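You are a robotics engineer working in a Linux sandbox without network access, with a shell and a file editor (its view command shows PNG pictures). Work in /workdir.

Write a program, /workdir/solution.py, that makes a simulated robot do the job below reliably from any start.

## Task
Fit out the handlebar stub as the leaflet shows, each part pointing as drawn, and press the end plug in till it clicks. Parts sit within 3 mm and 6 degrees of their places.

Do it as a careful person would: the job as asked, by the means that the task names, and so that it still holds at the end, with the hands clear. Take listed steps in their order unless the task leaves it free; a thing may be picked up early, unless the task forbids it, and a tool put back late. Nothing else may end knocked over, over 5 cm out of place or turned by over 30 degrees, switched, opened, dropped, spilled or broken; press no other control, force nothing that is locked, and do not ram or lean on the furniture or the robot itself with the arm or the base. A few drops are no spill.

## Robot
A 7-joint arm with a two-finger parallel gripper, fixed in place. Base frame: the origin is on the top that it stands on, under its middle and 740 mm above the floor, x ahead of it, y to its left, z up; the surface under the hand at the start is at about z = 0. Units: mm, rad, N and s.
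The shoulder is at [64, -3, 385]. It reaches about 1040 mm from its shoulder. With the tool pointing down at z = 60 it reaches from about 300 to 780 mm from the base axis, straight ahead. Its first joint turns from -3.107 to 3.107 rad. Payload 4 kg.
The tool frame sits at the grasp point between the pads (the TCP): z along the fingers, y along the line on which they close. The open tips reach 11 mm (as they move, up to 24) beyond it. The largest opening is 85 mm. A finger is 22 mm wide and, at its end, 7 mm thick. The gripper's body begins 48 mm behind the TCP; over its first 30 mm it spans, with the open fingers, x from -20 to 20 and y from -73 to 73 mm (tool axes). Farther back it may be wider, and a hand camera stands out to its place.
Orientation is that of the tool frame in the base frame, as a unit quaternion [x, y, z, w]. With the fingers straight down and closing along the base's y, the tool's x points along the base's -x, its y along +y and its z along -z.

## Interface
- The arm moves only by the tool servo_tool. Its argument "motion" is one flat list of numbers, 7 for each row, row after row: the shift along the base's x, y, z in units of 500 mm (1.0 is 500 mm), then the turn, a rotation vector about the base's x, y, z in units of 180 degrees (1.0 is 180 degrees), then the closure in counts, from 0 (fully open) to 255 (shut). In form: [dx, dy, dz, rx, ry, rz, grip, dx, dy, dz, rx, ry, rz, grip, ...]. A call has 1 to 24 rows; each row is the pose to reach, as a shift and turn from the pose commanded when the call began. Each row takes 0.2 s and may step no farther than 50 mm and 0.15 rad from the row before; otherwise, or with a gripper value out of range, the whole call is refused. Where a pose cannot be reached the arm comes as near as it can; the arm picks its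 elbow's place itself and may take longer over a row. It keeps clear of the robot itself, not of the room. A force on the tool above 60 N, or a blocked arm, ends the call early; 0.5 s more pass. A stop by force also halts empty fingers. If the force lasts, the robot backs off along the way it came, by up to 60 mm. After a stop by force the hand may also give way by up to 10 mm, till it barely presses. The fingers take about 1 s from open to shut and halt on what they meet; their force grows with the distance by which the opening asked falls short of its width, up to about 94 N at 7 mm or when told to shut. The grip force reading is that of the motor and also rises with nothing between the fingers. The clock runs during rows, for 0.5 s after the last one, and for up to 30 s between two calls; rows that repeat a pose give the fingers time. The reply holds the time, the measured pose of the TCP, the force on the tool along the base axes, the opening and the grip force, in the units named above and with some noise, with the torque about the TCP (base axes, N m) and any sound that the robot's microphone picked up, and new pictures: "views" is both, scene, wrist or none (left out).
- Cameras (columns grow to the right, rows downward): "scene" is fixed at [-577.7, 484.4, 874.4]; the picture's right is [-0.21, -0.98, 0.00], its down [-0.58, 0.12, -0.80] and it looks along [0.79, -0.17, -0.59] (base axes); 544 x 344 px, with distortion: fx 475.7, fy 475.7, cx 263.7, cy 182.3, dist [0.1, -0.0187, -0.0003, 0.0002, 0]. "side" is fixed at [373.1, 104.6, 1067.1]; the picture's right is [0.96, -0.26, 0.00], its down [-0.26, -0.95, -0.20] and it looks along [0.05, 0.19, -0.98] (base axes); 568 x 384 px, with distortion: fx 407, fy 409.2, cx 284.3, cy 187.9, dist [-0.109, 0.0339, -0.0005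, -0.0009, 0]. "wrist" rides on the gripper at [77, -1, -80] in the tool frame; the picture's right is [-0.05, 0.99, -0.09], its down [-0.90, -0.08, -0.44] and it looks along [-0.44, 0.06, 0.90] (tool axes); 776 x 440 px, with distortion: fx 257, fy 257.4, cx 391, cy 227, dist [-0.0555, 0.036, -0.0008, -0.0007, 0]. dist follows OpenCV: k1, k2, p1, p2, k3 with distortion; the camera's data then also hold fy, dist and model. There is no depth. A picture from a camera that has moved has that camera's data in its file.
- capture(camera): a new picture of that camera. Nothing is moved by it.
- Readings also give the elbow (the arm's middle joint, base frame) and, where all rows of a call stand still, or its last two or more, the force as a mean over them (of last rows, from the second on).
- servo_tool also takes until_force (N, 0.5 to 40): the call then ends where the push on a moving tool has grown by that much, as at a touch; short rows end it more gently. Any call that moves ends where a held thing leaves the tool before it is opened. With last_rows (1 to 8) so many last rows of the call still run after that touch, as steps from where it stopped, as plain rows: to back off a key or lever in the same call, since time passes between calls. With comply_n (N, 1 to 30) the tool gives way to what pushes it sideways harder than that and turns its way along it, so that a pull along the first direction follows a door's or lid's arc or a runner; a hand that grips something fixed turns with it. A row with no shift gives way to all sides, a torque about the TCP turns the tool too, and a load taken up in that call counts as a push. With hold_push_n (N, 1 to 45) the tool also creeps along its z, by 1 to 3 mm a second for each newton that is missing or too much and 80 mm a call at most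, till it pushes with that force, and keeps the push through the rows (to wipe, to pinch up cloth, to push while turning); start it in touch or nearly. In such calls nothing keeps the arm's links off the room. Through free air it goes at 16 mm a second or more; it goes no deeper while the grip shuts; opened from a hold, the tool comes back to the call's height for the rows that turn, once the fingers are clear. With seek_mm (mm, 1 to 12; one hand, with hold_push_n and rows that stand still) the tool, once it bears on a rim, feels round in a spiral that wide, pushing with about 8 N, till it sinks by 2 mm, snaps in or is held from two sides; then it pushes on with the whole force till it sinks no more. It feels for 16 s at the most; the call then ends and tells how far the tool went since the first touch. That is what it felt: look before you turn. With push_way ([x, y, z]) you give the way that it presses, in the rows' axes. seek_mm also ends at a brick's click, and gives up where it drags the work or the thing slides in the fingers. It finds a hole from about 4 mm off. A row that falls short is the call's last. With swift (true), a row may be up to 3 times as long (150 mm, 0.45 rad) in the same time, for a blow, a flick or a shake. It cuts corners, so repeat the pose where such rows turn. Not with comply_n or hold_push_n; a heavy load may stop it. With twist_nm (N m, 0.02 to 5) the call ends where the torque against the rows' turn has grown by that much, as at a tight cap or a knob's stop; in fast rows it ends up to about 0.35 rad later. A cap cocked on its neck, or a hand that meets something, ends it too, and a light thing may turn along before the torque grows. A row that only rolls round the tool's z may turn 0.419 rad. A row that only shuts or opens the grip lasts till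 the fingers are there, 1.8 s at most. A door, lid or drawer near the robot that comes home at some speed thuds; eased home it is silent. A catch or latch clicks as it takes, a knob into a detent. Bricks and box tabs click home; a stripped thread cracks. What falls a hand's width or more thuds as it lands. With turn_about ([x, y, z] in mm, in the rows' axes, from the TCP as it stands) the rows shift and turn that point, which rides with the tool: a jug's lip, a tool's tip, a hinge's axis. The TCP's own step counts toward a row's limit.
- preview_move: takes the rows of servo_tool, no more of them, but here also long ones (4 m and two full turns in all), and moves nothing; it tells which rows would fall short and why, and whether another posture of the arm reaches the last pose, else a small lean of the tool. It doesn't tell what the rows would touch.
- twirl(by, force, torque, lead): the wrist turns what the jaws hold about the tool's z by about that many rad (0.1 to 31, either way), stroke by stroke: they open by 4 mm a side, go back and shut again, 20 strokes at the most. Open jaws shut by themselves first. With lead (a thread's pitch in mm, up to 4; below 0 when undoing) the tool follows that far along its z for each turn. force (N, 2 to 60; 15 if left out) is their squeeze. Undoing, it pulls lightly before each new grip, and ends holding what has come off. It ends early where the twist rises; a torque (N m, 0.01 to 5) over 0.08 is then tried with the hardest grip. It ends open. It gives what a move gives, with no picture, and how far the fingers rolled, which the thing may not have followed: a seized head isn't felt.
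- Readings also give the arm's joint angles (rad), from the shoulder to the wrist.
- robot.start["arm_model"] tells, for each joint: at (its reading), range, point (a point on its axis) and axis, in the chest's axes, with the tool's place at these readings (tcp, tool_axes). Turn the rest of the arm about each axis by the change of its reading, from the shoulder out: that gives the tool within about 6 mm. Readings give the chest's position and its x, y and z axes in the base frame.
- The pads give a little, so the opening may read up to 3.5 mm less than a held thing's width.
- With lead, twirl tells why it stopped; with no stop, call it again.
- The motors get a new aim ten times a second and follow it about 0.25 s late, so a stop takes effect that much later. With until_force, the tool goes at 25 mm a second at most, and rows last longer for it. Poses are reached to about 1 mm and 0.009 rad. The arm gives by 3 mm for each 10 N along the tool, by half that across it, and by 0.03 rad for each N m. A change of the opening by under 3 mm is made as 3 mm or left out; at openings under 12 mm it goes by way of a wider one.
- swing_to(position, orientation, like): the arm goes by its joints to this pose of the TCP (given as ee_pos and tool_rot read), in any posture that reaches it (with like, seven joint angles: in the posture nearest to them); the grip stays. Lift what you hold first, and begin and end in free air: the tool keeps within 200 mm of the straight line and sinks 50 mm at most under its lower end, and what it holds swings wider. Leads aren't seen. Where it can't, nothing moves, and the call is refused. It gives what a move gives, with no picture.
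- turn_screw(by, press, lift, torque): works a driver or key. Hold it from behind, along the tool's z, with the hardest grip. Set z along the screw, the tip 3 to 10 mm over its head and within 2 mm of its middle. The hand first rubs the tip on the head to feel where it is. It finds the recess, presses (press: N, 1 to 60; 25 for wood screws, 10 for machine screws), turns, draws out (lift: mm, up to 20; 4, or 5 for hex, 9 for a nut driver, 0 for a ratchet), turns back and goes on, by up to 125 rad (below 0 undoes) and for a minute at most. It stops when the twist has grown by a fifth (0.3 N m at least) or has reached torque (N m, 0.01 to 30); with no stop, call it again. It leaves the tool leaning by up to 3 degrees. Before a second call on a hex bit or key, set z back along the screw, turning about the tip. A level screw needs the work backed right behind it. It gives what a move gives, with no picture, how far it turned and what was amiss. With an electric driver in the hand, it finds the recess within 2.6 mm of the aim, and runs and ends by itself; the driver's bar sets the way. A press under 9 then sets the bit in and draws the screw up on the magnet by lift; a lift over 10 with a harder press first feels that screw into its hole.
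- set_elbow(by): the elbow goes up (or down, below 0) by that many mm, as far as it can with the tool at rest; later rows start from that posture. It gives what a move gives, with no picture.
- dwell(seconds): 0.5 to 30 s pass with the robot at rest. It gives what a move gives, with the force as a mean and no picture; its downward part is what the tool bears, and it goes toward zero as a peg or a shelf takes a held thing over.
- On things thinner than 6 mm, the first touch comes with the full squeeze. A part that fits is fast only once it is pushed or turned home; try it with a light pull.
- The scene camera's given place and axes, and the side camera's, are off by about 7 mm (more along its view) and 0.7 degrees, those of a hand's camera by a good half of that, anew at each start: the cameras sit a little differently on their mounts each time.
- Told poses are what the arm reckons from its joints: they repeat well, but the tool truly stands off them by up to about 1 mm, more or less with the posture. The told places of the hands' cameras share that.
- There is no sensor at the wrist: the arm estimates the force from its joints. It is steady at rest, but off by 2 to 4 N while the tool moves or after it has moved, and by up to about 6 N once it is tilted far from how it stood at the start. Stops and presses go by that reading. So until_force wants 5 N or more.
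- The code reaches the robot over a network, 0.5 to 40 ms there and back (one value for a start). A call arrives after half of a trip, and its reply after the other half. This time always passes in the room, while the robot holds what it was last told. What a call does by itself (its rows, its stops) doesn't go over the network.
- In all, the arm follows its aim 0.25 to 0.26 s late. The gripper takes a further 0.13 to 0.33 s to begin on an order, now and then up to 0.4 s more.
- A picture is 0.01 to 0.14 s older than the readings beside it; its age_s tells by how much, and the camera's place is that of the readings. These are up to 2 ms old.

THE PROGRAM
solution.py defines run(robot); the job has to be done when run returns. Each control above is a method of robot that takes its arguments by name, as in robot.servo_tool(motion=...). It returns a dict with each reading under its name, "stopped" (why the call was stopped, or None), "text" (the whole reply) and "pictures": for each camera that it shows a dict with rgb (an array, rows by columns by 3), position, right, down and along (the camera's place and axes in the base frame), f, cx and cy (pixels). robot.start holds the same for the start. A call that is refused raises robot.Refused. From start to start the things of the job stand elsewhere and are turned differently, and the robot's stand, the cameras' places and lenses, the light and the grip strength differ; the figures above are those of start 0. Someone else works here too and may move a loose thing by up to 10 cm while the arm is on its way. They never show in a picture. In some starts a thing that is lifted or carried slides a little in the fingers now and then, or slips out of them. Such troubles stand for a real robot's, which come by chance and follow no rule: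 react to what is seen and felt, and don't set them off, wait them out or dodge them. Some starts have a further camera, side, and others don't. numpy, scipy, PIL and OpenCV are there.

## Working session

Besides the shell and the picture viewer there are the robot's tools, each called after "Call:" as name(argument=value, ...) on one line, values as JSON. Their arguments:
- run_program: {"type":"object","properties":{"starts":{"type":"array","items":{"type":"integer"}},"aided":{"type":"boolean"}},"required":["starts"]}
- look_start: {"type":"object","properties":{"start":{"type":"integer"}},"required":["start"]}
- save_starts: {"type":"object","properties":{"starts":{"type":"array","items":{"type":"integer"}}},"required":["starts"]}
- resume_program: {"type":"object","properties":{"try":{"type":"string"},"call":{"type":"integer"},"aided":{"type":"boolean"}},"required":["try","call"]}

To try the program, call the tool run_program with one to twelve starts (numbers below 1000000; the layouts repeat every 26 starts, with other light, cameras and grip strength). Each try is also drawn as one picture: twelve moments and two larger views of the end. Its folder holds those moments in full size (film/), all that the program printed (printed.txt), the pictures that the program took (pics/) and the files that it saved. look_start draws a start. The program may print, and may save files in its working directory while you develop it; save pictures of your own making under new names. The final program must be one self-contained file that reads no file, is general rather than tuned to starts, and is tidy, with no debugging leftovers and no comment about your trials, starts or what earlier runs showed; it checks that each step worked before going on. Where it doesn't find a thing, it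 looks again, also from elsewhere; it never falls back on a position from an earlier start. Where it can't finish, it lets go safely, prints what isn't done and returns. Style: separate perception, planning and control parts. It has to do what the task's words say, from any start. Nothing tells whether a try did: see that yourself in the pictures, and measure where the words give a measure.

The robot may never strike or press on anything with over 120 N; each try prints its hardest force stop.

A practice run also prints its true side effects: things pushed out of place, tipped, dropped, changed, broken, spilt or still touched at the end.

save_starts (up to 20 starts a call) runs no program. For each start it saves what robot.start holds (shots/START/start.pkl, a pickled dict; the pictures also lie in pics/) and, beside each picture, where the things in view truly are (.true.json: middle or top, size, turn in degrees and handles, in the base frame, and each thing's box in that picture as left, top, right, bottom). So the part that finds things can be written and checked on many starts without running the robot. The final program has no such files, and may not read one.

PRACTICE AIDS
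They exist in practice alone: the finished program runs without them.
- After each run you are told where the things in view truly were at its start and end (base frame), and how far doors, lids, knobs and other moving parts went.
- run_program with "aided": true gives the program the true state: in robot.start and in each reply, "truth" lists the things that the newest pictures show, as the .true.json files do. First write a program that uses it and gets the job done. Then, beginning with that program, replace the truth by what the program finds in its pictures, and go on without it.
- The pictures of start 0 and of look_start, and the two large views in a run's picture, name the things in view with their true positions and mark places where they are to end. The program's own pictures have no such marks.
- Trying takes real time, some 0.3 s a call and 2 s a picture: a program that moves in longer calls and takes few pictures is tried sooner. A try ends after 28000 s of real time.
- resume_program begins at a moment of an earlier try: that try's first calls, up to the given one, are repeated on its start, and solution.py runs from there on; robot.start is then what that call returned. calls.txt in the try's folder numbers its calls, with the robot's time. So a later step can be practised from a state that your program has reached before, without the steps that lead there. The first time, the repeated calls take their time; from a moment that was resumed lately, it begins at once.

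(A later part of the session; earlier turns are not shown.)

```bash
cd /workdir && cat src/h_plan.py src/m_control.py
```

```text
# =============================================================================
# Planning
# =============================================================================

def tool_turn(yaw, lean=0.0):
    """The tool pointing down with its camera toward yaw; a lean lowers the camera."""
    return turn(Z * yaw) @ turn(Y * lean) @ np.diag([1.0, -1.0, -1.0])


class Kinematics:
    """The arm's postures with the elbow up."""

    def __init__(self, start):
        model = start["arm_model"]
        chest = Pose(np.transpose(start["chest axes"]), start["chest position"])
        self.known = np.array(model["at"])
        self.limits = np.array(model["range"])
        self.pivots, self.axes = chest(model["point"]), unit(model["axis"]) @ chest.R.T
        self.tool = chest @ Pose(Rotation.from_matrix(model["tool_axes"]).as_matrix().T, model["tcp"])
        self.stretched, pivots, axes = self.forward(np.zeros(7))
        self.senses = np.sign(axes[:, 1] + axes[:, 2])
        self.shoulder = np.append(pivots[0, :2], pivots[1, 2])
        self.sideways = pivots[5, 1] - pivots[0, 1]
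        self.upper, self.fore, self.hand = np.diff([*pivots[1::2, 2], self.stretched.p[2]])
        self.spans = (abs(self.upper + self.fore * np.exp(1j * (self.limits[3, 1] - 0.04))),
                      self.upper + self.fore - 14)

    def forward(self, joints):
        """The tool's pose, and each joint's pivot and axis."""
        moved, pivots, axes = Pose(), [], []
        for pivot, axis, angle in zip(self.pivots, self.axes, joints - self.known):
            pivots.append(moved(pivot))
            axes.append(moved.R @ axis)
            moved = moved @ Pose().turned(turn(axis * angle), pivot)
        return moved @ self.tool, np.array(pivots), np.array(axes)

    def wrist(self, tool):
        """The wrist's place from the shoulder."""
        return tool((0, 0, -self.hand)) - self.shoulder

    def reaches(self, tool):
        wrist = self.wrist(tool)
        return np.hypot(*wrist[:2]) > 150 and self.spans[0] < np.linalg.norm(wrist) < self.spans[1]

    def drawn_in(self, tool):
        """The tool's pose, drawn toward the robot as far as it takes to reach it."""
        wrist = self.wrist(tool)
        excess = np.hypot(*wrist[:2]) - np.sqrt((self.spans[1] - 1) ** 2 - wrist[2] ** 2)
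        return tool.shifted(-max(excess, 0) * heading(bearing(wrist)))

    def posture(self, tool, near=None):
        """Joint angles for a pose in reach, continuing those of a pose nearby."""
        wrist = self.wrist(tool)
        radius = np.hypot(*wrist[:2])
        out = np.sqrt(radius ** 2 - self.sideways ** 2)
        waist = bearing(wrist) - np.arcsin(self.sideways / radius)
        elbow = np.arccos((out ** 2 + wrist[2] ** 2 - self.upper ** 2 - self.fore ** 2)
                          / (2 * self.upper * self.fore))
        lift = np.arctan2(out, wrist[2]) - np.arctan2(
            self.fore * np.sin(elbow), self.upper + self.fore * np.cos(elbow))
        rest = (turn(Z * waist) @ turn(Y * (lift + elbow))).T @ tool.R @ self.stretched.R.T
        joints = self.senses * [waist, lift, 0, elbow, np.arctan2(rest[1, 2], rest[0, 2]),
                                angle_between(rest[:, 2], Z), np.arctan2(rest[2, 1], -rest[2, 0])]
        near = np.zeros(7) if near is None else near
        if abs(wrap(joints[4] - near[4])) > np.pi / 2 + abs(joints[5]):
            joints[4:] = joints[4] + np.pi, -joints[5], joints[6] + np.pi
        return near + wrap(joints - near)

    def legs(self, joints, tool):
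        """Poses and postures that lead from the joints to the tool's pose without sinking."""
        start = self.forward(joints)[0]
        end = np.clip(self.posture(tool), *(self.limits + (0.02, -0.02)).T)
        legs = []
        for share in np.linspace(0, 1, 2 + int(np.abs(end - joints).max()))[1:-1]:
            posture = joints + share * (end - joints)
            pose = self.forward(posture)[0]
            tilt = angle_between(pose.R[2], start.R[2] + share * (tool.R[2] - start.R[2]))
            height = start.toward(tool, share).p[2] + 80 * tilt
            legs.append((self.drawn_in(pose.shifted((height - pose.p[2]) * Z)), posture))
        return legs + [(tool, end)]

    def strain(self, joints):
        """Grows from 0 as joints come near their ends; over 1 they can't make up for it."""
        joints = joints.copy()
        if abs(joints[5]) < 0.25:
            joints[4], joints[6] = 0, joints[4] + joints[6]
        room = np.minimum(joints - self.limits[:, 0], self.limits[:, 1] - joints)
        return max(0, 0.7 - 2 * room[[4, 6]].min(), 1.2 - 6 * room[[0, 1, 5]].min())


# Looks at a place: the camera's side (degrees from the far one), how far out and how high.
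FIRST_LOOKS = ((150, 100, 400), (90, 60, 400))
SURVEY = ((150, 160, 345), (120, 15, 300), (90, 160, 345), (30, 160, 345), (0, 15, 300),
          (-30, 160, 345), (-90, 160, 345), (-120, 15, 300), (-150, 160, 345))
SEARCH = ((135, 70, 330), (45, 70, 330), (-45, 70, 330), (-135, 70, 330))


def viewpoints(kinematics, place, looks):
    """The tool's poses for those of the looks that the arm can take."""
    poses = []
    for side, out, height in looks:
        yaw = bearing(place - kinematics.shoulder) + side * DEG
        tool = Pose(tool_turn(yaw, -out / 16 * DEG), place + out * heading(yaw) + height * Z)
        poses.append(kinematics.drawn_in(tool))
    return [p for p in poses if kinematics.reaches(p) and kinematics.strain(kinematics.posture(p)) < 1]


@dataclass(frozen=True, eq=False)
class Grasp:
    """The tool's pose in a part's frame. Grasps of one family mount a part alike."""

    tool: Pose
    width: float
    cost: float = 0.0
    family: tuple = ()


def pinching_pose(centre, width, depth, yaw, lean):
    """The tool's pose with the centre in the middle of the pads at its height."""
    side, slope = (1 if lean >= 0 else -1), max(np.tan(abs(lean)), 1e-6)
    far = max(-depth / slope, depth * slope - PAD_WIDTH / np.cos(lean))
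    corner = centre - depth * Z - side * (depth * slope + far) / 2 * heading(yaw)
    rotation = tool_turn(yaw, lean)
    return Pose(rotation, corner - rotation @ (side * PAD_WIDTH / 2, 0, finger_reach(width)))


@lru_cache(16)
def grasps_of(kind, scale):
    """All grasps of an upright part, the best first."""
    return sorted((Grasp(pinching_pose(np.multiply(p.centre, scale), p.width * scale,
                                       (p.depth + 1.5) * scale - 1.5, yaw * DEG, lean * DEG),
                         p.width * scale, p.cost + abs(lean - p.lean) / (50 if lean > 0 else 35),
                         (p, lean, 0 if kind.round else yaw))
                   for p in kind.pinches for yaw in p.yaws for lean in range(-55, 46, 5)),
                  key=lambda grasp: grasp.cost)


@dataclass(eq=False)
class Access:
    """A way for the hand to a body: poses from the grasp up to where the arm may swing."""

    body: Body
    grasp: Grasp
    opening: float
    poses: list
    cost: float
    blockers: list

    def stretch(self, start, end):
        """The poses on the way from one height of the tool to another."""
        x, y, z = np.transpose([pose.p for pose in self.poses])
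        passed = sorted(z[(z - start) * (z - end) < 0], reverse=bool(end < start))
        return [Pose(self.poses[0].R, (np.interp(h, z, x), np.interp(h, z, y), h))
                for h in (*passed, end)]

    def ending_at(self, tool):
        return replace(self, poses=[tool.shifted(pose.p - self.poses[0].p) for pose in self.poses])

    def passing(self, tool):
        on_way, = self.stretch(tool.p[2], tool.p[2])
        return self.ending_at(tool.shifted(self.poses[0].p - on_way.p))


@dataclass
class Move:
    """Which part to take next, how to take it and how to put it on the stub or the top."""

    part: Part
    picking: Access
    placing: Access
    to_stub: bool


def cheapest(options):
    return min(filter(None, options), key=lambda option: option.cost, default=None)


class Planner:
    """Chooses grasps and ways for the hand in the scene as it stands."""

    BLOCKED = 4.0

    def __init__(self, scene, hand, kinematics, shunned=()):
        self.scene, self.hand, self.kinematics, self.shunned = scene, hand, kinematics, shunned
        self.heights = ndimage.maximum_filter(scene.relief.heights(scene.bodies()), 3)
        self.swing_level = scene.tube_top[2] + 70

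    def way_up(self, tool, body, straight, aside):
        """Poses from the tool's up to the swing level, or None if some are out of reach."""
        poses = [tool] + ([tool.shifted(aside + 50 * Z)] if aside.any() else [])
        rise = self.swing_level - min(body.corners[:, 2].min(), tool.p[2] - 22)
        high = tool.shifted(aside + rise * Z)
        if not self.kinematics.reaches(high):
            poses.append(tool.shifted(aside + straight * Z))
        poses.append(self.kinematics.drawn_in(high))
        return poses if all(map(self.kinematics.reaches, poses)) else None

    def arm_strain(self, poses):
        """The strain on the way down, and more than 1 if the forearm nears the stub."""
        joints, strain = None, 0
        for share in (0, 0.4, 0.7, 1):
            place = poses[-1].p + share * (poses[0].p - poses[-1].p)
            joints = self.kinematics.posture(Pose(poses[0].R, place), joints)
            strain = max(strain, self.kinematics.strain(joints))
        pivots = self.kinematics.forward(joints)[1]
        forearm = Rod("white", pivots[3], pivots[5], 75)
        return strain + 2 * (forearm.distance(self.scene.tube_top) < 0)

    def over_relief(self, poses, opening):
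        """Whether the hand stays above the top and what isn't modelled on it."""
        for shape, distance in self.hand.pieces(round(opening)):
            if poses[0](shape.corners)[:, 2].min() < self.scene.level + distance - 0.5:
                return False
            for pose in poses:
                points = pose(shape.skin(10))
                if (points[:, 2] < self.heights[self.scene.relief.index(points)]).any():
                    return False
        return True

    def clearance(self, poses, opening, body, carried=None):
        """The spare room between a body and the hand, with what it carries, on its way."""
        shifts = np.vstack([np.linspace(a.p, b.p, 2 + int(np.linalg.norm(b.p - a.p) / 7))
                            for a, b in zip(poses, poses[1:])]) - poses[0].p
        pieces = [(Body(shape, poses[0]), d) for shape, d in self.hand.pieces(round(opening))]
        room = 20.0
        for piece, distance in pieces + ([(carried, None)] if carried else []):
            corners = piece.corners
            low, high = corners.min(0) + shifts.min(0) - 25, corners.max(0) + shifts.max(0) + 25
            points = body.skin[np.all((body.skin > low) & (body.skin < high), 1)]
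            if len(points):
                if piece is carried:
                    distance = min(0, piece.shape.gap(piece.own(points)) - 4)
                passing = shifts[shifts[:, 2] <= points[:, 2].max() - low[2]]
                swept = piece.own((points - passing[:, None]).reshape(-1, 3))
                room = min(room, piece.shape.gap(swept) * piece.scale - distance)
        return room

    def access(self, part, body, grasp, on_stub=False):
        """The best way to a part's body in a grasp, or None."""
        tool = body.pose @ grasp.tool
        if not self.kinematics.reaches(tool) or any(tool.distance(p, 100) < 40 for p in self.shunned):
            return None
        straight = self.scene.tube_top[2] + 30 - body.corners[:, 2].min() if on_stub else 60
        asides = [0 * Z] + ([] if on_stub or tool.R[2, 2] < -0.97 else [-50 * heading(bearing(tool.R[:, 2]))])
        for aside in asides:
            poses = self.way_up(tool, body, straight, aside)
            strain = self.arm_strain(poses) if poses else 2
            if strain <= 1 and self.clearance([tool, tool], grasp.width + 4, body) > 0:
                found = None
                for spare in (9,) if on_stub else (18, 9):
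                    option = Access(body, grasp, grasp.width + spare, poses,
                                    strain + 0.3 * aside.any() + 0.2 * (spare < 18), [])
                    found = cheapest([found, self.checked(option, part, on_stub)])
                    if found and found.cost < option.cost + 0.2 and not found.blockers:
                        break
                if found:
                    return found
        return None

    def checked(self, access, part, on_stub):
        """The access with the cost of tight places and of loose parts in its way, or None."""
        poses, opening, body = access.poses, access.opening, access.body
        if not self.over_relief(poses, opening) or self.clearance(poses, opening, body) < 0:
            return None
        tightest, blockers = 20, []
        others = [p for p in self.scene.parts if p.body and p is not part]
        for fixed in [self.scene.stub, *[p.body for p in others if p.fitted], ROBOT_STAND]:
            room = self.clearance(poses, opening, fixed, None if on_stub else body)
            if room < (0 if on_stub else 2):
                return None
            tightest = tightest if on_stub else min(tightest, room)
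        for other in others:
            if not other.fitted:
                room = self.clearance(poses, opening, other.body, body)
                if room < 2.5 or (on_stub and body.distance(other.body.skin).min() < 3):
                    blockers.append(other)
                else:
                    tightest = min(tightest, room)
        return replace(access, blockers=blockers,
                       cost=access.cost + max(0, 10 - tightest) / 15 + self.BLOCKED * len(blockers))

    def picking(self, part, grasp):
        turned_over = part.body.pose @ Pose(turn(X * np.pi), part.kind.height * part.body.scale * Z)
        poses = [part.body.pose] + [turned_over] * part.kind.reversible
        return cheapest(self.access(part, part.body.at(pose), grasp) for pose in poses
                        if (pose.R @ grasp.tool.R)[2, 2] < -0.4)

    def mounting(self, part, grasp, yaws=None):
        """The best way to bring a part down the stub. A lock ring may slide the last bit."""
        seat, best = self.scene.seat(part), None
        for slide in (0, 15, 30, 45) if part.kind is RING else (0,):
            for yaw in yaws or (ALL_YAWS if part.kind.round else [0]):
                if best is None or best.cost > slide / 40 + 0.25:
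                    body = seat.at(seat.pose @ Pose(turn(Z * yaw), slide * Z))
                    found = self.access(part, body, grasp, on_stub=True)
                    best = cheapest([best, found and replace(found, cost=found.cost + slide / 40)])
        return best

    def roomy_places(self, part):
        """Free places on the top that the arm reaches with ease, the best first."""
        scene, relief = self.scene, self.scene.relief
        free = np.isinf(self.heights)
        for body in scene.bodies(part) + [scene.seat(p) for p in scene.parts] + [ROBOT_STAND]:
            free[relief.index(body.skin)] = False
        radius = np.linalg.norm((relief.places - self.kinematics.shoulder)[..., :2], axis=2)
        room = relief.depth_in(free & relief.nearby)
        score = np.minimum(room, 110 + room / 5) - np.abs(radius - 510) / 4
        peaks = (score == ndimage.maximum_filter(score, 11)) & (room > 45)
        return relief.places[peaks][np.argsort(-score[peaks])[:5]]

    def upright_places(self, part, wanted):
        """Bodies on the top, with the cost of taking the part there in a wanted grasp."""
        shape, scale, found = part.kind.shape, self.scene.stub.scale, []
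        foot = np.append(ball_round(shape.corners)[0][:2], shape.corners[:, 2].min() - 0.3) * scale
        for rank, place in enumerate(self.roomy_places(part)):
            bodies = [Body(shape, Pose(turn(Z * yaw), place) @ Pose(p=-foot), scale)
                      for yaw in ALL_YAWS[::2]]
            ways = [cheapest(self.access(part, body, grasp) for grasp in wanted) for body in bodies]
            ways = [cheapest(ways)] * len(ways) if part.kind.round else ways
            found += [((way.cost if way else self.BLOCKED) + rank / 10, body)
                      for way, body in zip(ways, bodies)]
        return sorted(found, key=lambda option: option[0])

    def setting_down(self, part, grasp, places):
        best = None
        for cost, body in places:
            if best is None or cost < best.cost:
                way = self.access(part, body, grasp)
                if way and not way.blockers:
                    best = cheapest([best, replace(way, cost=way.cost + cost)])
        return best

    def mounting_grasps(self, part):
        """The grasps in which a part can be mounted, each with its way, the best first."""
        ways, found = {}, []
        for grasp in grasps_of(part.kind, self.scene.stub.scale):
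            if all(grasp.cost < other.cost + way.cost + 0.5 for other, way in found):
                if grasp.family not in ways:
                    ways[grasp.family] = self.mounting(part, grasp)
                if ways[grasp.family]:
                    found.append((grasp, ways[grasp.family]))
        return sorted(found, key=lambda option: option[0].cost + option[1].cost)

    def better_places(self, part):
        families = {}
        for grasp, _ in self.mounting_grasps(part):
            families.setdefault(grasp.family, grasp)
        return self.upright_places(part, list(families.values())[:2])

    def shifting(self, part, waiting=()):
        """A move that brings a part to a better place, or first one that is in its way."""
        pickings = []
        for grasp in grasps_of(part.kind, self.scene.stub.scale):
            if sum(way.cost < grasp.cost + 0.2 for way in pickings) < 6:
                way = self.picking(part, grasp)
                if way and not set(way.blockers) & set(waiting):
                    pickings.append(replace(way, cost=way.cost + grasp.cost))
        pickings.sort(key=lambda way: way.cost)
        free = [way for way in pickings if not way.blockers]
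        places = self.better_places(part) if free else []
        options = [(way, self.setting_down(part, way.grasp, places)) for way in free[:8]]
        options = [(way.cost + down.cost, way, down) for way, down in options if down]
        if options:
            _, way, down = min(options, key=lambda option: option[0])
            return Move(part, way, down, to_stub=False)
        for blocker in dict.fromkeys(p for way in pickings for p in way.blockers):
            move = self.shifting(blocker, (*waiting, part))
            if move:
                return move
        return None

    def next_move(self, part):
        """The move that brings a part nearer to being fitted, or None."""
        options = self.mounting_grasps(part)
        if options and options[0][1].blockers:
            return self.shifting(options[0][1].blockers[0])
        best, least = None, np.inf
        for grasp, way in options:
            cost = grasp.cost + way.cost
            if not way.blockers and cost < least:
                picking = self.picking(part, grasp)
                if picking and not picking.blockers and cost + picking.cost < least:
                    best, least = Move(part, picking, way, to_stub=True), cost + picking.cost
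        return best or (self.shifting(part) if options else None)


# =============================================================================
# Control
# =============================================================================

class Setback(Exception):
    """A step didn't work; it may be tried again."""


class Hindered(Setback):
    """The arm didn't get where it was sent."""


class Arm:
    """Moves the arm and the fingers, and takes the pictures."""

    def __init__(self, robot):
        self.robot, self.reading = robot, robot.start
        self.kinematics, self.mount = Kinematics(robot.start), Mount()
        self.aim, self.asked_opening = self.pose, OPENINGS[-1]
        self.least_opening = None
        self.heard = ""

    @property
    def pose(self):
        return Pose(Rotation.from_quat(self.reading["tool_rot"]).as_matrix(),
                    self.reading["ee_pos"])

    @property
    def height(self):
        return self.reading["ee_pos"][2]

    @property
    def opening(self):
        return self.reading["grip_width"]

    @property
    def gripping(self):
        return self.least_opening is not None

    def call(self, control, aim, **arguments):
        """Runs a control that ends at the aim. Tells whether it got there."""
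        try:
            self.reading = getattr(self.robot, control)(**arguments)
        except self.robot.Refused as refusal:
            raise Hindered(f"a move was refused ({refusal})") from None
        self.heard += str(self.reading.get("heard", ""))
        arrived = not self.reading["stopped"] and self.pose.distance(aim, 60) < 3
        self.aim = aim if arrived else self.pose
        if self.gripping and (self.opening < self.least_opening
                              or "left the tool" in str(self.reading["stopped"])):
            self.least_opening = None
            raise Setback("it slipped out of the fingers")
        return arrived

    def servo(self, rows, views="none", **options):
        closure = round(np.interp(self.asked_opening, OPENINGS, COUNTS))
        motion = [[*shift / 500, *spin / np.pi, closure] for shift, spin in map(self.aim.gap, rows)]
        return self.call("servo_tool", rows[-1], motion=np.ravel(motion).tolist(), views=views,
                         **options)

    def trace(self, poses, step, **options):
        """Goes through the poses in straight lines. Tells whether nothing stopped it."""
        rows = []
        for a, b in zip([self.aim, *poses], poses):
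            count = int(a.distance(b, 250) / step) + 1
            rows += [a.toward(b, (i + 1) / count) for i in range(count)]
        return all(self.servo(rows[i:i + 24], **options) for i in range(0, len(rows), 24))

    def move(self, poses, step=25):
        if not (self.trace(poses, step) or not self.reading["stopped"] and self.trace(poses[-1:], 10)):
            raise Hindered("the arm didn't reach a pose")

    def feel(self, poses, force=10, step=4):
        """Goes slowly through the poses. Tells whether it ended early at a touch."""
        for _ in range(5):
            if self.trace(poses, step, until_force=force):
                return False
            before, poses = self.pose, poses[-1:]
            if self.trace(poses, step, until_force=force):
                return False
            if self.pose.distance(before, 0) < 3:
                break
        return True

    def swing(self, tool):
        for pose, joints in self.kinematics.legs(np.array(self.reading["joint angles"]), tool):
            self.call("swing_to", pose, position=pose.p.tolist(), like=joints.tolist(),
                      orientation=Rotation.from_matrix(pose.R).as_quat().tolist())
            if self.reading["stopped"] or self.pose.distance(pose, 60) > 12:
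                raise Hindered("a swing didn't reach its end")

    def spread(self, opening):
        self.least_opening, self.asked_opening = None, opening
        self.servo([self.aim] * 3)

    def grip(self, width, squeeze, soft):
        """Shuts the fingers by so much under the width. Tells whether they may hold the
        thing: a soft one can't be felt."""
        self.spread(width - squeeze)
        least = 0 if soft else width - squeeze + 1.5
        self.least_opening = least if least < self.opening < width + 4 else None
        return self.gripping

    def press(self, force, rows, **options):
        """Pushes straight down with the force, from where the tool stands."""
        self.servo([self.aim] * rows, hold_push_n=force, push_way=[0, 0, -1], **options)
        self.aim = self.pose

    def look(self):
        self.servo([self.aim], views="wrist")
        return View(self.reading["pictures"]["wrist"], self.mount,
                    hand_in_sight(self.pose, self.opening))
```

```bash
cd /workdir && cat src/p_job.py src/z_debug.py; cat dev/lg.sh dev/ed.py dev/rp.py dev/pics.py
```

```text
# =============================================================================
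# The job
# =============================================================================

ON_TOP = (1.5, 1.5, 0.1, 0, 0, 2 * DEG)
IN_HAND = (0.15, 0.15, 0.1, 0.05 * DEG, 0.1 * DEG, 0.2 * DEG)
ON_STUB = (0.15, 0.15, 0.3, 0, 0, 2 * DEG)


class Job:
    """Fits the parts one after the other, checking each step."""

    def __init__(self, robot):
        self.arm = Arm(robot)
        self.scene = self.hand = None
        self.way = None
        self.held = self.grasp = None
        self.shunned = []

    @property
    def planner(self):
        return Planner(self.scene, self.hand, self.arm.kinematics, self.shunned)

    # Looking round

    def views_from(self, poses):
        views = []
        for pose in poses:
            try:
                self.arm.swing(pose)
                views.append(self.arm.look())
            except Hindered:
                continue
        return views

    def survey(self):
        arm, kinematics = self.arm, self.arm.kinematics
        spots = spot_stub_feet([View(p, Mount()) for p in arm.reading["pictures"].values()])
        ahead = [520 * heading(bearing(arm.pose.p) + a * DEG) for a in (0, -35, 35, -70, 70)]
        for place in [*spots[:3], *ahead]:
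            views = self.views_from(viewpoints(kinematics, place, FIRST_LOOKS))
            stub = find_stub(views, place) if views else None
            if stub:
                views = self.views_from(viewpoints(kinematics, stub.pose.p, SURVEY)) or views
                self.scene = Scene(stub, views)
                self.hand = Hand(views[0].hand.pose.inverse() @ views[0].pose)
                return
        raise Setback("the stub wasn't found")

    def look_round(self, place):
        planner = self.planner
        poses = [pose for pose in viewpoints(self.arm.kinematics, place, SEARCH)
                 if planner.over_relief([pose.shifted(-40 * Z)], self.arm.opening)]
        views = self.views_from(poses)
        if views:
            self.scene.find_missing(views)

    def look_for(self, part):
        """Looks for what has left its place, and farther round if the part isn't known."""
        scene = self.scene
        while scene.lost_at:
            place = scene.lost_at.pop()
            if scene.missing:
                self.look_round(place)
        for offset in [0 * Z] + [230 * heading(a * DEG) for a in range(0, 360, 60)]:
            if part.body is None:
                self.look_round(scene.stub.pose.p + offset)
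        if part.body is None:
            raise Setback("it wasn't found")

    # Moving along a planned way

    def enter(self, way):
        self.way = way
        self.arm.swing(way.poses[-1])

    def stretch_to(self, rise):
        return self.way.stretch(self.arm.height, self.way.poses[0].p[2] + rise)

    def withdraw(self):
        if self.way:
            way = self.way.passing(self.arm.pose)
            self.arm.move(way.stretch(self.arm.height, way.poses[-1].p[2]), 15)
            self.way = None

    # Taking, carrying and letting go

    def take(self, part, way):
        arm, scene = self.arm, self.scene
        part.body = way.body
        self.enter(way)
        arm.spread(way.opening)
        for rise in (200, 100, 40, 0):
            if rise >= 100:
                arm.move(self.stretch_to(rise))
            elif arm.feel(self.stretch_to(rise)) and arm.height > self.way.poses[0].p[2] + 2.5:
                raise Hindered("the hand met something on its way down")
            view = arm.look()
            if rise >= 100:
                scene.watch(view)
            if part.body and not scene.sharpen(part, view, Pose(p=part.body.middle), ON_TOP):
                scene.forget(part)
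            if scene.lost_at or part.body.distance_moved(way.body) > 7:
                raise Setback("things aren't where they were")
            self.way = way.ending_at(part.body.pose @ way.grasp.tool)
        if arm.pose.distance(self.way.poses[0], 0) > 2:
            arm.feel(self.way.poses[:1])
        if not arm.grip(way.grasp.width, 1.5 if part.kind.soft else 7, part.kind.soft):
            arm.spread(way.opening)
            raise Hindered("the fingers didn't get hold of it")
        across = arm.pose.R[:, 1]
        centred = part.body.pose.shifted(across * (across @ (arm.pose.p - self.way.poses[0].p)))
        self.held, self.grasp = part, replace(way.grasp, tool=centred.inverse() @ arm.pose)
        self.withdraw()

    def track_held(self):
        self.held.body = self.held.body.at(self.arm.pose @ self.grasp.tool.inverse())

    def check_held(self):
        """Looks how the part sits in the fingers."""
        view = self.arm.look()
        self.track_held()
        if not self.scene.sharpen(self.held, view, self.arm.pose @ Pose(p=14 * Z), IN_HAND):
            raise Setback("it has shifted too far in the fingers")
        self.grasp = replace(self.grasp, tool=self.held.body.pose.inverse() @ self.arm.pose)
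        return view

    def let_go(self):
        self.track_held()
        self.held = None
        self.arm.spread(self.way.opening)

    def set_down(self, way=None):
        if way is None:
            planner = self.planner
            way = planner.setting_down(self.held, self.grasp, planner.better_places(self.held))
        if way is None:
            raise Setback("there is no place to set it down")
        self.enter(way)
        self.check_held()
        self.way = way.ending_at(way.body.pose @ self.grasp.tool)
        self.arm.move(self.stretch_to(100))
        self.arm.feel(self.stretch_to(3))
        self.arm.feel(self.stretch_to(-2), 6, 0.5)
        self.let_go()
        self.withdraw()

    # Fitting

    def sink_to(self, height, force=10, step=4):
        return self.arm.feel([self.arm.aim.shifted((height - self.arm.aim.p[2]) * Z)], force, step)

    def line_up(self, way):
        """Holds the part just over the tube. Returns the tool's height as they meet."""
        arm, scene, part = self.arm, self.scene, self.held
        self.enter(way)
        for gap in (35, 5):
            rim = scene.tube_top[2] - way.body.corners[:, 2].min()
            arm.move(self.stretch_to(rim + gap), 12)
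            offset = scene.tube_offset(self.check_held())
            if self.grasp.tool.distance(way.grasp.tool, 100) > 6:
                way = self.planner.mounting(part, self.grasp, [bearing(scene.stub.pose.R.T @ way.body.pose.R[:, 0])])
                if way is None or way.blockers:
                    raise Setback("it has shifted too far in the fingers")
            self.way = way.ending_at((way.body.pose @ self.grasp.tool).shifted(offset))
        rim = scene.tube_top[2] - way.body.corners[:, 2].min()
        arm.move(self.stretch_to(rim + 4), 3)
        return self.way.poses[0].p[2] + rim

    def mount(self, way):
        arm, part = self.arm, self.held
        rim = self.line_up(way)
        end = self.way.poses[0].p[2]
        if self.sink_to(rim - 7, 9, 0.8) and arm.height > rim - 3.5:
            arm.press(8, 3, seek_mm=4)
            if arm.height > rim - 3.5:
                raise Setback("it didn't go onto the tube")
        if part.kind is PLUG:
            self.sink_to(end + 2, 15, 1)
        else:
            if arm.height > end + 4 and self.sink_to(end + 3, 12) and arm.height > end + 6:
                raise Setback("it stuck on the tube")
            self.sink_to(end - 2, 6, 0.5)
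        self.let_go()
        part.body, part.fitted = self.scene.seat(part), True
        self.withdraw()
        self.scene.sharpen(part, arm.look(), Pose(p=part.body.pose.p), ON_STUB)

    def press_plug(self, plug):
        arm = self.arm
        top = self.scene.seat(plug).point(8 * Z)
        tool = Pose(tool_turn(bearing(arm.pose.R[:, 0])), top + finger_reach(0) * Z)
        arm.move([tool.shifted(30 * Z)], 12)
        arm.spread(0)
        arm.look()
        self.sink_to(tool.p[2] - 3, 10, 1)
        arm.press(45, 10)
        arm.move([tool.shifted(40 * Z)], 12)
        arm.spread(85)
        arm.look()

    def advance(self, part):
        self.look_for(part)
        move = self.planner.next_move(part)
        if move is None:
            raise Setback("the hand has no way to it")
        self.take(move.part, move.picking)
        if move.to_stub:
            self.mount(move.placing)
        else:
            self.set_down(move.placing)

    def recover(self):
        if self.held and not self.arm.gripping:
            self.track_held()
            self.scene.forget(self.held)
            self.held = None
        self.withdraw()
        if self.held:
            self.set_down()

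    def run(self):
        self.survey()
        for part in self.scene.parts:
            for _ in range(6):
                try:
                    self.recover()
                    if part.fitted:
                        break
                    self.advance(part)
                except Setback as setback:
                    print(f"{part.kind.name}: {setback}")
                    if isinstance(setback, Hindered) and self.way:
                        self.shunned.append(self.way.poses[0])
            else:
                return
        self.press_plug(self.scene.parts[-1])


def run(robot):
    Job(robot).run()


# ---- dev only ----
import pickle as _pk, time as _tm, traceback as _tb
_LOG=[]; _REC=[]
def _log(*a): _LOG.append(' '.join(str(x) for x in a))
def _r(x,n=1): return np.round(np.asarray(x,float),n).tolist()
class _Proxy:
    def __init__(s,robot):
        s._r=robot; s.Refused=robot.Refused; s.start=robot.start; _REC.append(('start',{},s._strip(robot.start))); s.n=0
    def _strip(s,r):
        r=dict(r); r['pictures']={k:dict(p,rgb=cv2.imencode('.png',np.ascontiguousarray(p['rgb']),[cv2.IMWRITE_PNG_COMPRESSION,1])[1]) for k,p in r.get('pictures',{}).items()}; return r
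    def __getattr__(s,name):
        def f(**k):
            try: r=getattr(s._r,name)(**k)
            except s.Refused as e: _REC.append((name,k,str(e))); _log('      REFUSED',name,e); raise
            s.n+=1
            _REC.append((name,k,s._strip(r)))
            o={a:b for a,b in k.items() if a not in('motion','views','position','orientation','like','push_way')}
            m=k.get('motion'); st=r['stopped']
            _log(f"      #{s.n} {r['time_s']:.0f}s {name[:5]}",(f"{len(m)//7}r {_r(np.array(m[-7:-4])*500)}" if m else ''),*o.values(),'->',_r(r['ee_pos']),'F',_r(r['wrist_force'],0),'w',r['grip_width'],r['grip_force'],'PIC' if r.get('pictures') else '',r.get('heard',''),('touch' if 'as much as was asked' in st else st) if st else '','SHORT' if 'reach' in r['text'] else '',r.get('the tool went since the first touch',''))
            return r
        return f
def _wrap(cls,name,before=None,after=None):
    g=getattr(cls,name)
    def f(self,*a,**k):
        c=before(self,*a,**k) if before else None
        t=_tm.process_time(); r=g(self,*a,**k)
        if after: after(self,r,c,_tm.process_time()-t,*a,**k)
        return r
    setattr(cls,name,f)
def _b(b): return None if b is None else f"{_r(b.pose.p)} yaw {bearing(b.pose.R[:,0])/DEG:.1f} up {_r(b.pose.R[2],2)}"
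def _acc(a): g=a.grasp; return f"[{g.family and (g.family[0].centre,)+g.family[1:]} open {a.opening:.0f} n{len(a.poses)} c{a.cost:.2f} at {_r(a.body.pose.p,0)}]"
def _sh(self,r,b0,t,part,view,frame,*a,**k):
    S=self.search_for(part,[view],alone=False); b=part.body; d,s=b0.pose.gap(b.pose)
    _log('    sharpen',part.kind.name,r,'d',_r(d@frame.R),'rot',_r(s@frame.R/DEG),f'col {S.colour_share(b):.2f} sup {support(b,[view],S.known):.2f} {t:.1f}s')
    T=_REC[-1][2].get('truth')
    if T:
        c=(b.corners.min(0)+b.corners.max(0))/2; T=[t for t in T if t['name'].endswith(part.kind.name)]
        if T:
            t=min(T,key=lambda t:np.linalg.norm(t['centre']-c)); _LOG[-1]+=f" | err {_r(c-t['centre'])} yaw {0 if part.kind.round else wrap(bearing(b.pose.R[:,0])-t['yaw']*DEG)/DEG:.1f} tilt {np.arccos(min(1,abs(b.axis[2])))/DEG:.1f}/{t.get('tilt')}"
    _SHOTS.append((len(_REC)-1,view,b0,b,S.known))
_SHOTS=[]
_wrap(Scene,'sharpen',lambda s,p,*a,**k:p.body,_sh)
_wrap(Scene,'tube_offset',None,lambda s,r,c,t,*a:_log('    tube',_r(r,2)))
_wrap(Scene,'forget',lambda s,p:_log('    forget',p.kind.name))
_wrap(Scene,'locate',None,lambda s,r,c,t,p,v,*a:_log('    locate',p.kind.name,_b(r),r and round(s.search_for(p,v).merit(r),2),f'{t:.1f}s'))
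_wrap(Scene,'__init__',None,lambda s,r,c,t,st,v:_log('scene',_b(s.stub),round(s.stub.scale,3),'top',_r(s.tube_top[2]),'mount',_r(v[0].mount.error[:3]),f'{t:.0f}s'))
_wrap(Planner,'next_move',None,lambda s,r,c,t,p:_log('PLAN',p.kind.name,r and (r.part.kind.name,'stub' if r.to_stub else 'SHIFT',_acc(r.picking),_acc(r.placing)),f'{t:.1f}s'))
_wrap(Job,'line_up',None,lambda s,r,c,t,*a:_log('    rim',_r(r),'end',_r(s.way.poses[0].p)))
_print=print
def print(*a): _log('!!',*a); _print(*a)
_run=run
def run(robot):
    try: _run(_Proxy(robot))
    except Exception: print(_tb.format_exc()[-900:])
    finally:
        if type(robot).__name__!='Replay':
            open('log.txt','w').write('\n'.join(_LOG)+'\n'); _pk.dump(_REC,open('rec.pkl','wb'))
#!/bin/bash
# lg.sh start : compact log of the newest run on that start
d=$(ls -d /workdir/runs/*_start$1 | tail -1); [ -d /workdir/runs/$1 ] && d=/workdir/runs/$1
sed 's/  */ /g; s/\.0\([],]\)/\1/g; s/, /,/g' $d/log.txt
def sub(f,a,b):
    f='/workdir/src/'+f; s=open(f).read(); assert s.count(a)==1,(f,a,s.count(a)); open(f,'w').write(s.replace(a,b))
def between(f,a,b,new):
    f='/workdir/src/'+f; s=open(f).read(); assert s.count(a)==1,(f,a,s.count(a)); i=s.index(a); j=s.index(b,i+1) if b else len(s); open(f,'w').write(s[:i]+new+s[j:])
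"""offline replay of a recorded try"""
import sys,glob,pickle,importlib.util; sys.path.insert(0,'/workdir/dev')
import numpy as np, cv2
from u import mont,show
def rundir(r):
    return sorted(glob.glob(f'/workdir/runs/*_start{r}'))[-1] if str(r).isdigit() else '/workdir/runs/'+r
def module(path):
    sp=importlib.util.spec_from_file_location('m'+str(abs(hash(path))),path); m=importlib.util.module_from_spec(sp); sys.modules[sp.name]=m; sp.loader.exec_module(m); return m
def full(r):
    r=dict(r); r['pictures']={k:dict(p,rgb=cv2.imdecode(p['rgb'],1)) for k,p in r['pictures'].items()}; return r
class End(BaseException): pass
class Replay:
    class Refused(Exception): pass
    def __init__(s,rec,upto): s.rec=rec; s.i=0; s.upto=upto; s.start=full(rec[0][2])
    def __getattr__(s,name):
        def f(**k):
            s.i+=1
            if s.i>s.upto or s.i>=len(s.rec): raise End
            n,kk,r=s.rec[s.i]; assert n==name,(s.i,n,name)
            if isinstance(r,str): raise s.Refused(r)
            return full(r)
        return f
def replay(r,upto=1e9,new=False):
    d=rundir(r); M=module('/workdir/dev/sol.py' if new else d+'/solution.py'); rec=pickle.load(open(d+'/rec.pkl','rb'))
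    job=M.Job(M._Proxy(Replay(rec,upto)))
    try: job.run()
    except End: pass
    return M,job
"""pics.py run n1 n2 ... : montage of the wrist pictures of these calls (cropped unless FULL)"""
from rp import *
import os
rec=[r for r in pickle.load(open(rundir(sys.argv[1])+'/rec.pkl','rb')) if not isinstance(r[2],str)]
ims=[]
for n in map(int,sys.argv[2:]):
    while 'wrist' not in rec[n][2]['pictures']: n-=1
    im=full(rec[n][2])['pictures']['wrist']['rgb']; im=(255*(im/255.)**float(os.environ.get('G',0.6))).astype(np.uint8)
    im=cv2.resize(im,(582,330)) if os.environ.get('FULL') else cv2.resize(im[130:390,270:530],(440,440),interpolation=cv2.INTER_CUBIC)
    cv2.putText(im,str(n),(4,16),0,0.6,(255,255,0),2); ims.append(im)
show('a.jpg',mont(ims,3 if os.environ.get('FULL') else min(4,len(ims))))
```

```bash
cd /workdir && ls runs | tail -30; ls runs/014_start4 runs/014_start4/film; cat dev/d.py dev/u.py dev/t11.py; cat dev/t16.py | head -60
```

```text
003_start8
004_start8
005_start28
006_start11
007_start28
008_start0
008_start1
008_start12
008_start13
008_start17
008_start25
008_start3
008_start36
008_start4
008_start5
008_start7
008_start9
009_start5
010_start0
010_start5
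011_start0
011_start5
012_start5
013_start5
014_start1
014_start4
014_start7
014_start9
runs/014_start4:
calls.txt
film
film.png
log.txt
pics
printed.txt
rec.pkl
solution.py

runs/014_start4/film:
00_0s.png
01_25s.png
02_52s.png
03_100s.png
04_132s.png
05_169s.png
06_219s.png
07_278s.png
08_352s.png
09_499s.png
10_617s.png
11_755s.png
import sys; sys.path.insert(0,'/workdir/dev')
from u import *
from sol import *
import time
SS=(0,1,3,4,5,7,9,12,13,17,25,36)
def toolpose(r): return Pose(Rotation.from_quat(r['tool_rot']).as_matrix(),r['ee_pos'])
def load(s):
    L=pickle.load(open(f'/workdir/runs/008_start{s}/log.pkl','rb')); m=Mount(); V=[]
    for r in L[1:]:
        v=View(r['pictures']['wrist'],m); T=toolpose(r)
        v.hand=hand_in_sight(T,r['grip_width']); V.append(v)
    c=spot_stub_feet([View(p,Mount()) for p in L[0]['pictures'].values()])[0]
    return L,V,c
N={'gear shifter':SHIFTER,'brake lever':LEVER,'brass bell':BELL,'lock ring':RING,'rubber grip':GRIP,'blue bar end':BAR_END,'end plug':PLUG}
def from_truth(shape,t,s,z0):
    c=(shape.corners.min(0)+shape.corners.max(0))/2*s
    R=turn(Z*t['yaw']*DEG); p=np.array(t['centre'])-R@c; p[2]=z0+(14*s if shape is PLUG.shape else 0)
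    return Body(shape,Pose(R,p),s)
def overlay(v,bodies,screens=(),n=300,pad=8,pts=None):
    uv=v.project(bodies[0].corners if pts is None else pts); c=(uv.min(0)+uv.max(0))/2; h=min((uv.max(0)-uv.min(0)).max()/2+pad,300); k=n/(2*h); o=c-h
    M=np.array([[k,0,-o[0]*k],[0,k,-o[1]*k]])
    im=cv2.warpAffine((255*(v.rgb/255.)**0.7).astype(np.uint8),M,(n,n),flags=cv2.INTER_CUBIC)
    for b in bodies:
      for O in outlines_of(b,[v],screens):
        for p in (v.project(b.point(O.points))-o)*k: cv2.circle(im,(int(p[0]*16),int(p[1]*16)),10,(0,255,0),-1,cv2.LINE_AA,4)
    return im

def load28(run='005_start28'):
    L=pickle.load(open(f'/workdir/runs/{run}/log.pkl','rb')); m=Mount(); V=[]
    L=[r for r in L if 'wrist' in r['pictures']]
    for r in L:
        v=View(r['pictures']['wrist'],m); T=toolpose(r)
        v.hand=hand_in_sight(T,r['grip_width']); V.append(v)
    e,B=pickle.load(open('/workdir/dev/cal28b.pkl','rb')); m.error[:]=e
    return L,V,[Body(STUB if n=='stub' else N[n].shape,Pose(R,p),s) for n,R,p,s in B]
def loadcal(s):
    L,V,c=load(s); e,B=pickle.load(open('/workdir/dev/cal.pkl','rb'))[s]; V[0].mount.error[:]=e
    B=[Body(STUB if n=='stub' else N[n].shape,Pose(R,p),k) for n,R,p,k in B]
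    if s==12: B[0]=B[0].at(Pose(turn(Z*42.6*DEG),B[0].pose.p))
    return L,V,B
KN={k.name:k for k in LEAFLET_ORDER}
def shots(run):
    import rp
    e,S=pickle.load(open(f'/workdir/dev/sh/{run}.pkl','rb')); rec=pickle.load(open(f'/workdir/runs/{run}/rec.pkl','rb')); m=Mount(); m.error[:]=e
    B=lambda t:Body(STUB if t[0]=='stub' else KN[t[0]].shape,Pose(t[1],t[2]),t[3]); out=[]
    for i,b0,b,kn in S:
        r=rp.full(rec[i][2]); v=View(r['pictures']['wrist'],m,hand_in_sight(toolpose(r),r['grip_width']))
        out.append(dict(i=i,name=b[0],v=v,b0=B(b0),b=B(b),known=[B(k) for k in kn],r=r,held=b[2][2]>190 and np.linalg.norm(B(b).middle-r['ee_pos'])<(100 if 'lever' in b[0] else 70)))
    return out
def record(run):
    import rp
    return pickle.load(open(rp.rundir(run)+'/rec.pkl','rb'))
def viewof(r,m):
    import rp
    r=rp.full(r); return View(r['pictures']['wrist'],m,hand_in_sight(toolpose(r),r['grip_width']))
def survey_views(rec,m):
    V=[]
    for n,k,r in rec[1:]:
        if isinstance(r,str): continue
        if r['grip_width']<84: break
        if r['pictures']: V.append(viewof(r,m))
    return V[:2],V[2:11]
def episodes(run):
    S=shots(run); rec=record(run); E=[]; cur=None
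    for s in S:
        low=s['b'].corners[:,2].min()<s['known'][0].pose.p[2]+5
        if low:
            if cur is None or cur['hand'] or s['r']['ee_pos'][2]>cur['top'][-1]['r']['ee_pos'][2]: cur=dict(name=s['name'],top=[],hand=[]); E.append(cur)
            cur['top'].append(s)
        elif cur and s['name']==cur['name'] and (not cur['hand'] or abs(s['r']['grip_width']-cur['hand'][0]['r']['grip_width'])<3): cur['hand'].append(s)
    for e in E:
        i=e['top'][-1]['i']; w=rec[i][2]['grip_width']
        if e['hand']:
            while rec[i][2]['grip_width']>w-3: i+=1
            e['closed']=toolpose(rec[i][2]); i=e['hand'][-1]['i']; w=rec[i][2]['grip_width']; on=[]
            while i<len(rec) and rec[i][0]=='servo_tool' and rec[i][2]['grip_width']<w+4:
                r=rec[i][2]
                if r['ee_pos'][2]<e['hand'][-1]['r']['ee_pos'][2]-(12 if 'plug' in e['name'] else 22): on.append(np.array(r['ee_pos']))
                i+=1
            e['on']=np.mean(on,0) if on else None
    return E,rec
import pickle, json, numpy as np, cv2, glob
def mont(ims,n):
    ims=list(ims)
    while len(ims)%n: ims.append(np.zeros_like(ims[0]))
    return np.vstack([np.hstack(ims[i:i+n]) for i in range(0,len(ims),n)])
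def proj(c,P):
    R=np.array([c['right'],c['down'],c['along']]); X=(np.asarray(P,float)-c['position'])@R.T
    x=X[...,0]/X[...,2]; y=X[...,1]/X[...,2]; r=x*x+y*y; k1,k2,p1,p2,k3=c['dist']
    g=1+k1*r+k2*r*r
    return np.stack([c['f']*(x*g+2*p1*x*y+p2*(r+2*x*x))+c['cx'],c['fy']*(y*g+p1*(r+2*y*y)+2*p2*x*y)+c['cy']],-1)
def show(name,im): cv2.imwrite('/workdir/v/'+name,im[:,:,::-1] if im.ndim==3 else im)
def warp(c,P):
    uv=proj(c,P).astype(np.float32); return cv2.remap(c['rgb'],uv[...,0],uv[...,1],cv2.INTER_CUBIC)
def ray(c,uv):
    K=np.array([[c['f'],0,c['cx']],[0,c['fy'],c['cy']],[0,0,1]])
    n=cv2.undistortPointsIter(np.asarray(uv,float).reshape(-1,1,2),K,np.array(c['dist']),None,None,(3,30,1e-8))[:,0]
    return np.c_[n,np.ones(len(n))]@np.array([c['right'],c['down'],c['along']])
def onz(c,uv,z):
    d=ray(c,uv); return c['position']+d*((z-c['position'][2])/d[:,2])[:,None]
def truth(i):
    T={}
    for f in glob.glob(f'/workdir/shots/{i}/pics/*.true.json'):
        for t in json.load(open(f))['things']: T[(t['name'],tuple(t['centre']))]=t
    return list(T.values())
def start(i): return pickle.load(open(f'/workdir/shots/{i}/start.pkl','rb'))
from scipy.spatial.transform import Rotation as Rot
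def plane(c,o,ex,ey,xr,yr,k=2,grid=20,gamma=1):
    xs=np.arange(xr[0],xr[1],1/k); ys=np.arange(yr[0],yr[1],1/k)
    P=np.asarray(o)+xs[None,:,None]*np.asarray(ex)+ys[:,None,None]*np.asarray(ey)
    im=(255*(warp(c,P)/255.)**gamma).astype(np.uint8); g=im.copy()
    for x in range(int(np.ceil(xr[0]/grid))*grid,xr[1],grid):
        u=int((x-xr[0])*k); cv2.line(g,(u,0),(u,9999),(0,255,255),1); cv2.putText(im,str(x),(u+1,10),0,0.35,(255,255,0)); cv2.putText(g,str(x),(u+1,10),0,0.35,(255,255,0))
    for y in range(int(np.ceil(yr[0]/grid))*grid,yr[1],grid):
        v=int((y-yr[0])*k); cv2.line(g,(0,v),(9999,v),(0,255,255),1); cv2.putText(im,str(y),(0,v-2),0,0.35,(255,255,0)); cv2.putText(g,str(y),(0,v-2),0,0.35,(255,255,0))
    return cv2.addWeighted(im,0.75,g,0.25,0)
from d import *
def desc(a):
    R=a.poses[0].R; g=a.grasp
    return f"{g.family[0].centre} lean {g.family[1]} yaw {g.family[2]} open {a.opening:.0f} n{len(a.poses)} cost {a.cost:.2f}"
for s in (SS if len(sys.argv)<2 else map(int,sys.argv[1:])):
    L,V,c=load(s); t0=time.time()
    stub=find_stub(V[7:8],c); t1=time.time()
    sc=Scene(stub,V); print('==',s,sc.stub.pose.p.round(1),round(bearing(sc.stub.pose.R[:,0])/DEG,1),round(sc.stub.scale,3),[p.kind.name for p in sc.missing],round(t1-t0,1),round(time.time()-t1,1))
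    kin=Kinematics(L[0]); hand=Hand(toolpose(L[1]).inverse()@V[0].pose)
    for part in sc.parts:
        for k in range(4):
            t0=time.time(); P=Planner(sc,hand,kin); mv=P.next_move(part)
            if mv is None: print('  ',part.kind.name,'NO PLAN',len(P.mounting_grasps(part))); break
            if mv.place: mv.part.body=mv.place; print('    shift',mv.part.kind.name,desc(mv.picking),mv.place.pose.p.round(),round(time.time()-t0,1))
            else:
                m=P.mounting(part,mv.picking.grasp)
                print('  ',part.kind.name,desc(mv.picking),'slide',round(m.body.pose.p[2]-sc.seat(part).pose.p[2]),round(time.time()-t0,1)); break
        part.body=sc.seat(part); part.fitted=True
from d import *
ims=[]
def terr(b,s):
    T=[t for t in s['r'].get('truth',[]) if t['name'].endswith(s['name'])]
    if not T: return ''
    c=(b.corners.min(0)+b.corners.max(0))/2; t=min(T,key=lambda t:np.linalg.norm(t['centre']-c))
    return f"err {(c-t['centre']).round(1)} yaw {0 if KN[s['name']].round else wrap(bearing(b.pose.R[:,0])-t['yaw']*DEG)/DEG:.1f} tilt {np.arccos(min(1,abs(b.axis[2])))/DEG:.1f}/{t.get('tilt')}"
for run in sys.argv[2:]:
    E,rec=episodes(run)
    for e in E:
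        if not e['hand']: continue
        k=KN[e['name']]; s=e['hand'][0]; v=s['v']; kn=s['known']
        b1=refine(e['top'][0]['b'],[s['v'] for s in e['top']],(1.5,1.5,0.3,0,0,2*DEG),(3,2,1.2,0.8),kn)
        T=e['closed']; y=T.R[:,1]; pc=min((b1.point(p.centre) for p in k.pinches),key=lambda c:np.linalg.norm(c-T((0,0,14))))
        H=v.hand.pose; b=b1.at(H@T.inverse()@b1.pose.shifted(y*(y@(T.p-pc)))); F=H@Pose(p=14*Z); t0=time.time()
        still=refine(b,[v],(0.1,0.1,0.1)+(0.1*DEG,)*3,(1.2,0.8),kn,F)
        C=[]
        for nudge in [np.zeros(6)]+[sg*n for n in np.diag([7,0,7,.15,.15,.15]) if n.any() for sg in(-1,1)]:
            b2=b.at(F@Pose(turn(nudge[3:]),nudge[:3])@F.inverse()@b.pose)
            C.append(refine(b2,[v],(1.5,0.05,1.5)+(2*DEG,)*3,(8,5,3,2,1.2,0.8),kn,F))
        sup=[support(c,[v],kn) for c in C]; best=C[np.argmax(sup)]; s0=support(still,[v],kn); d,r=still.pose.gap(best.pose)
        print(run[4:],s['i'],f"{k.name[:6]} {s0:.2f} +{max(sup)-s0:.2f} k{np.argmax(sup)}",(d@F.R).round(0),(r@F.R/DEG).round(0),terr(best,s) if max(sup)-s0>0.03 else '')
        if max(sup)-s0>0.04: ims+=[overlay(v,[still],kn,n=400),overlay(v,[best],kn,n=400)]
print(time.time()-t0)
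if ims: show(sys.argv[1],mont(ims[:12],4))
```

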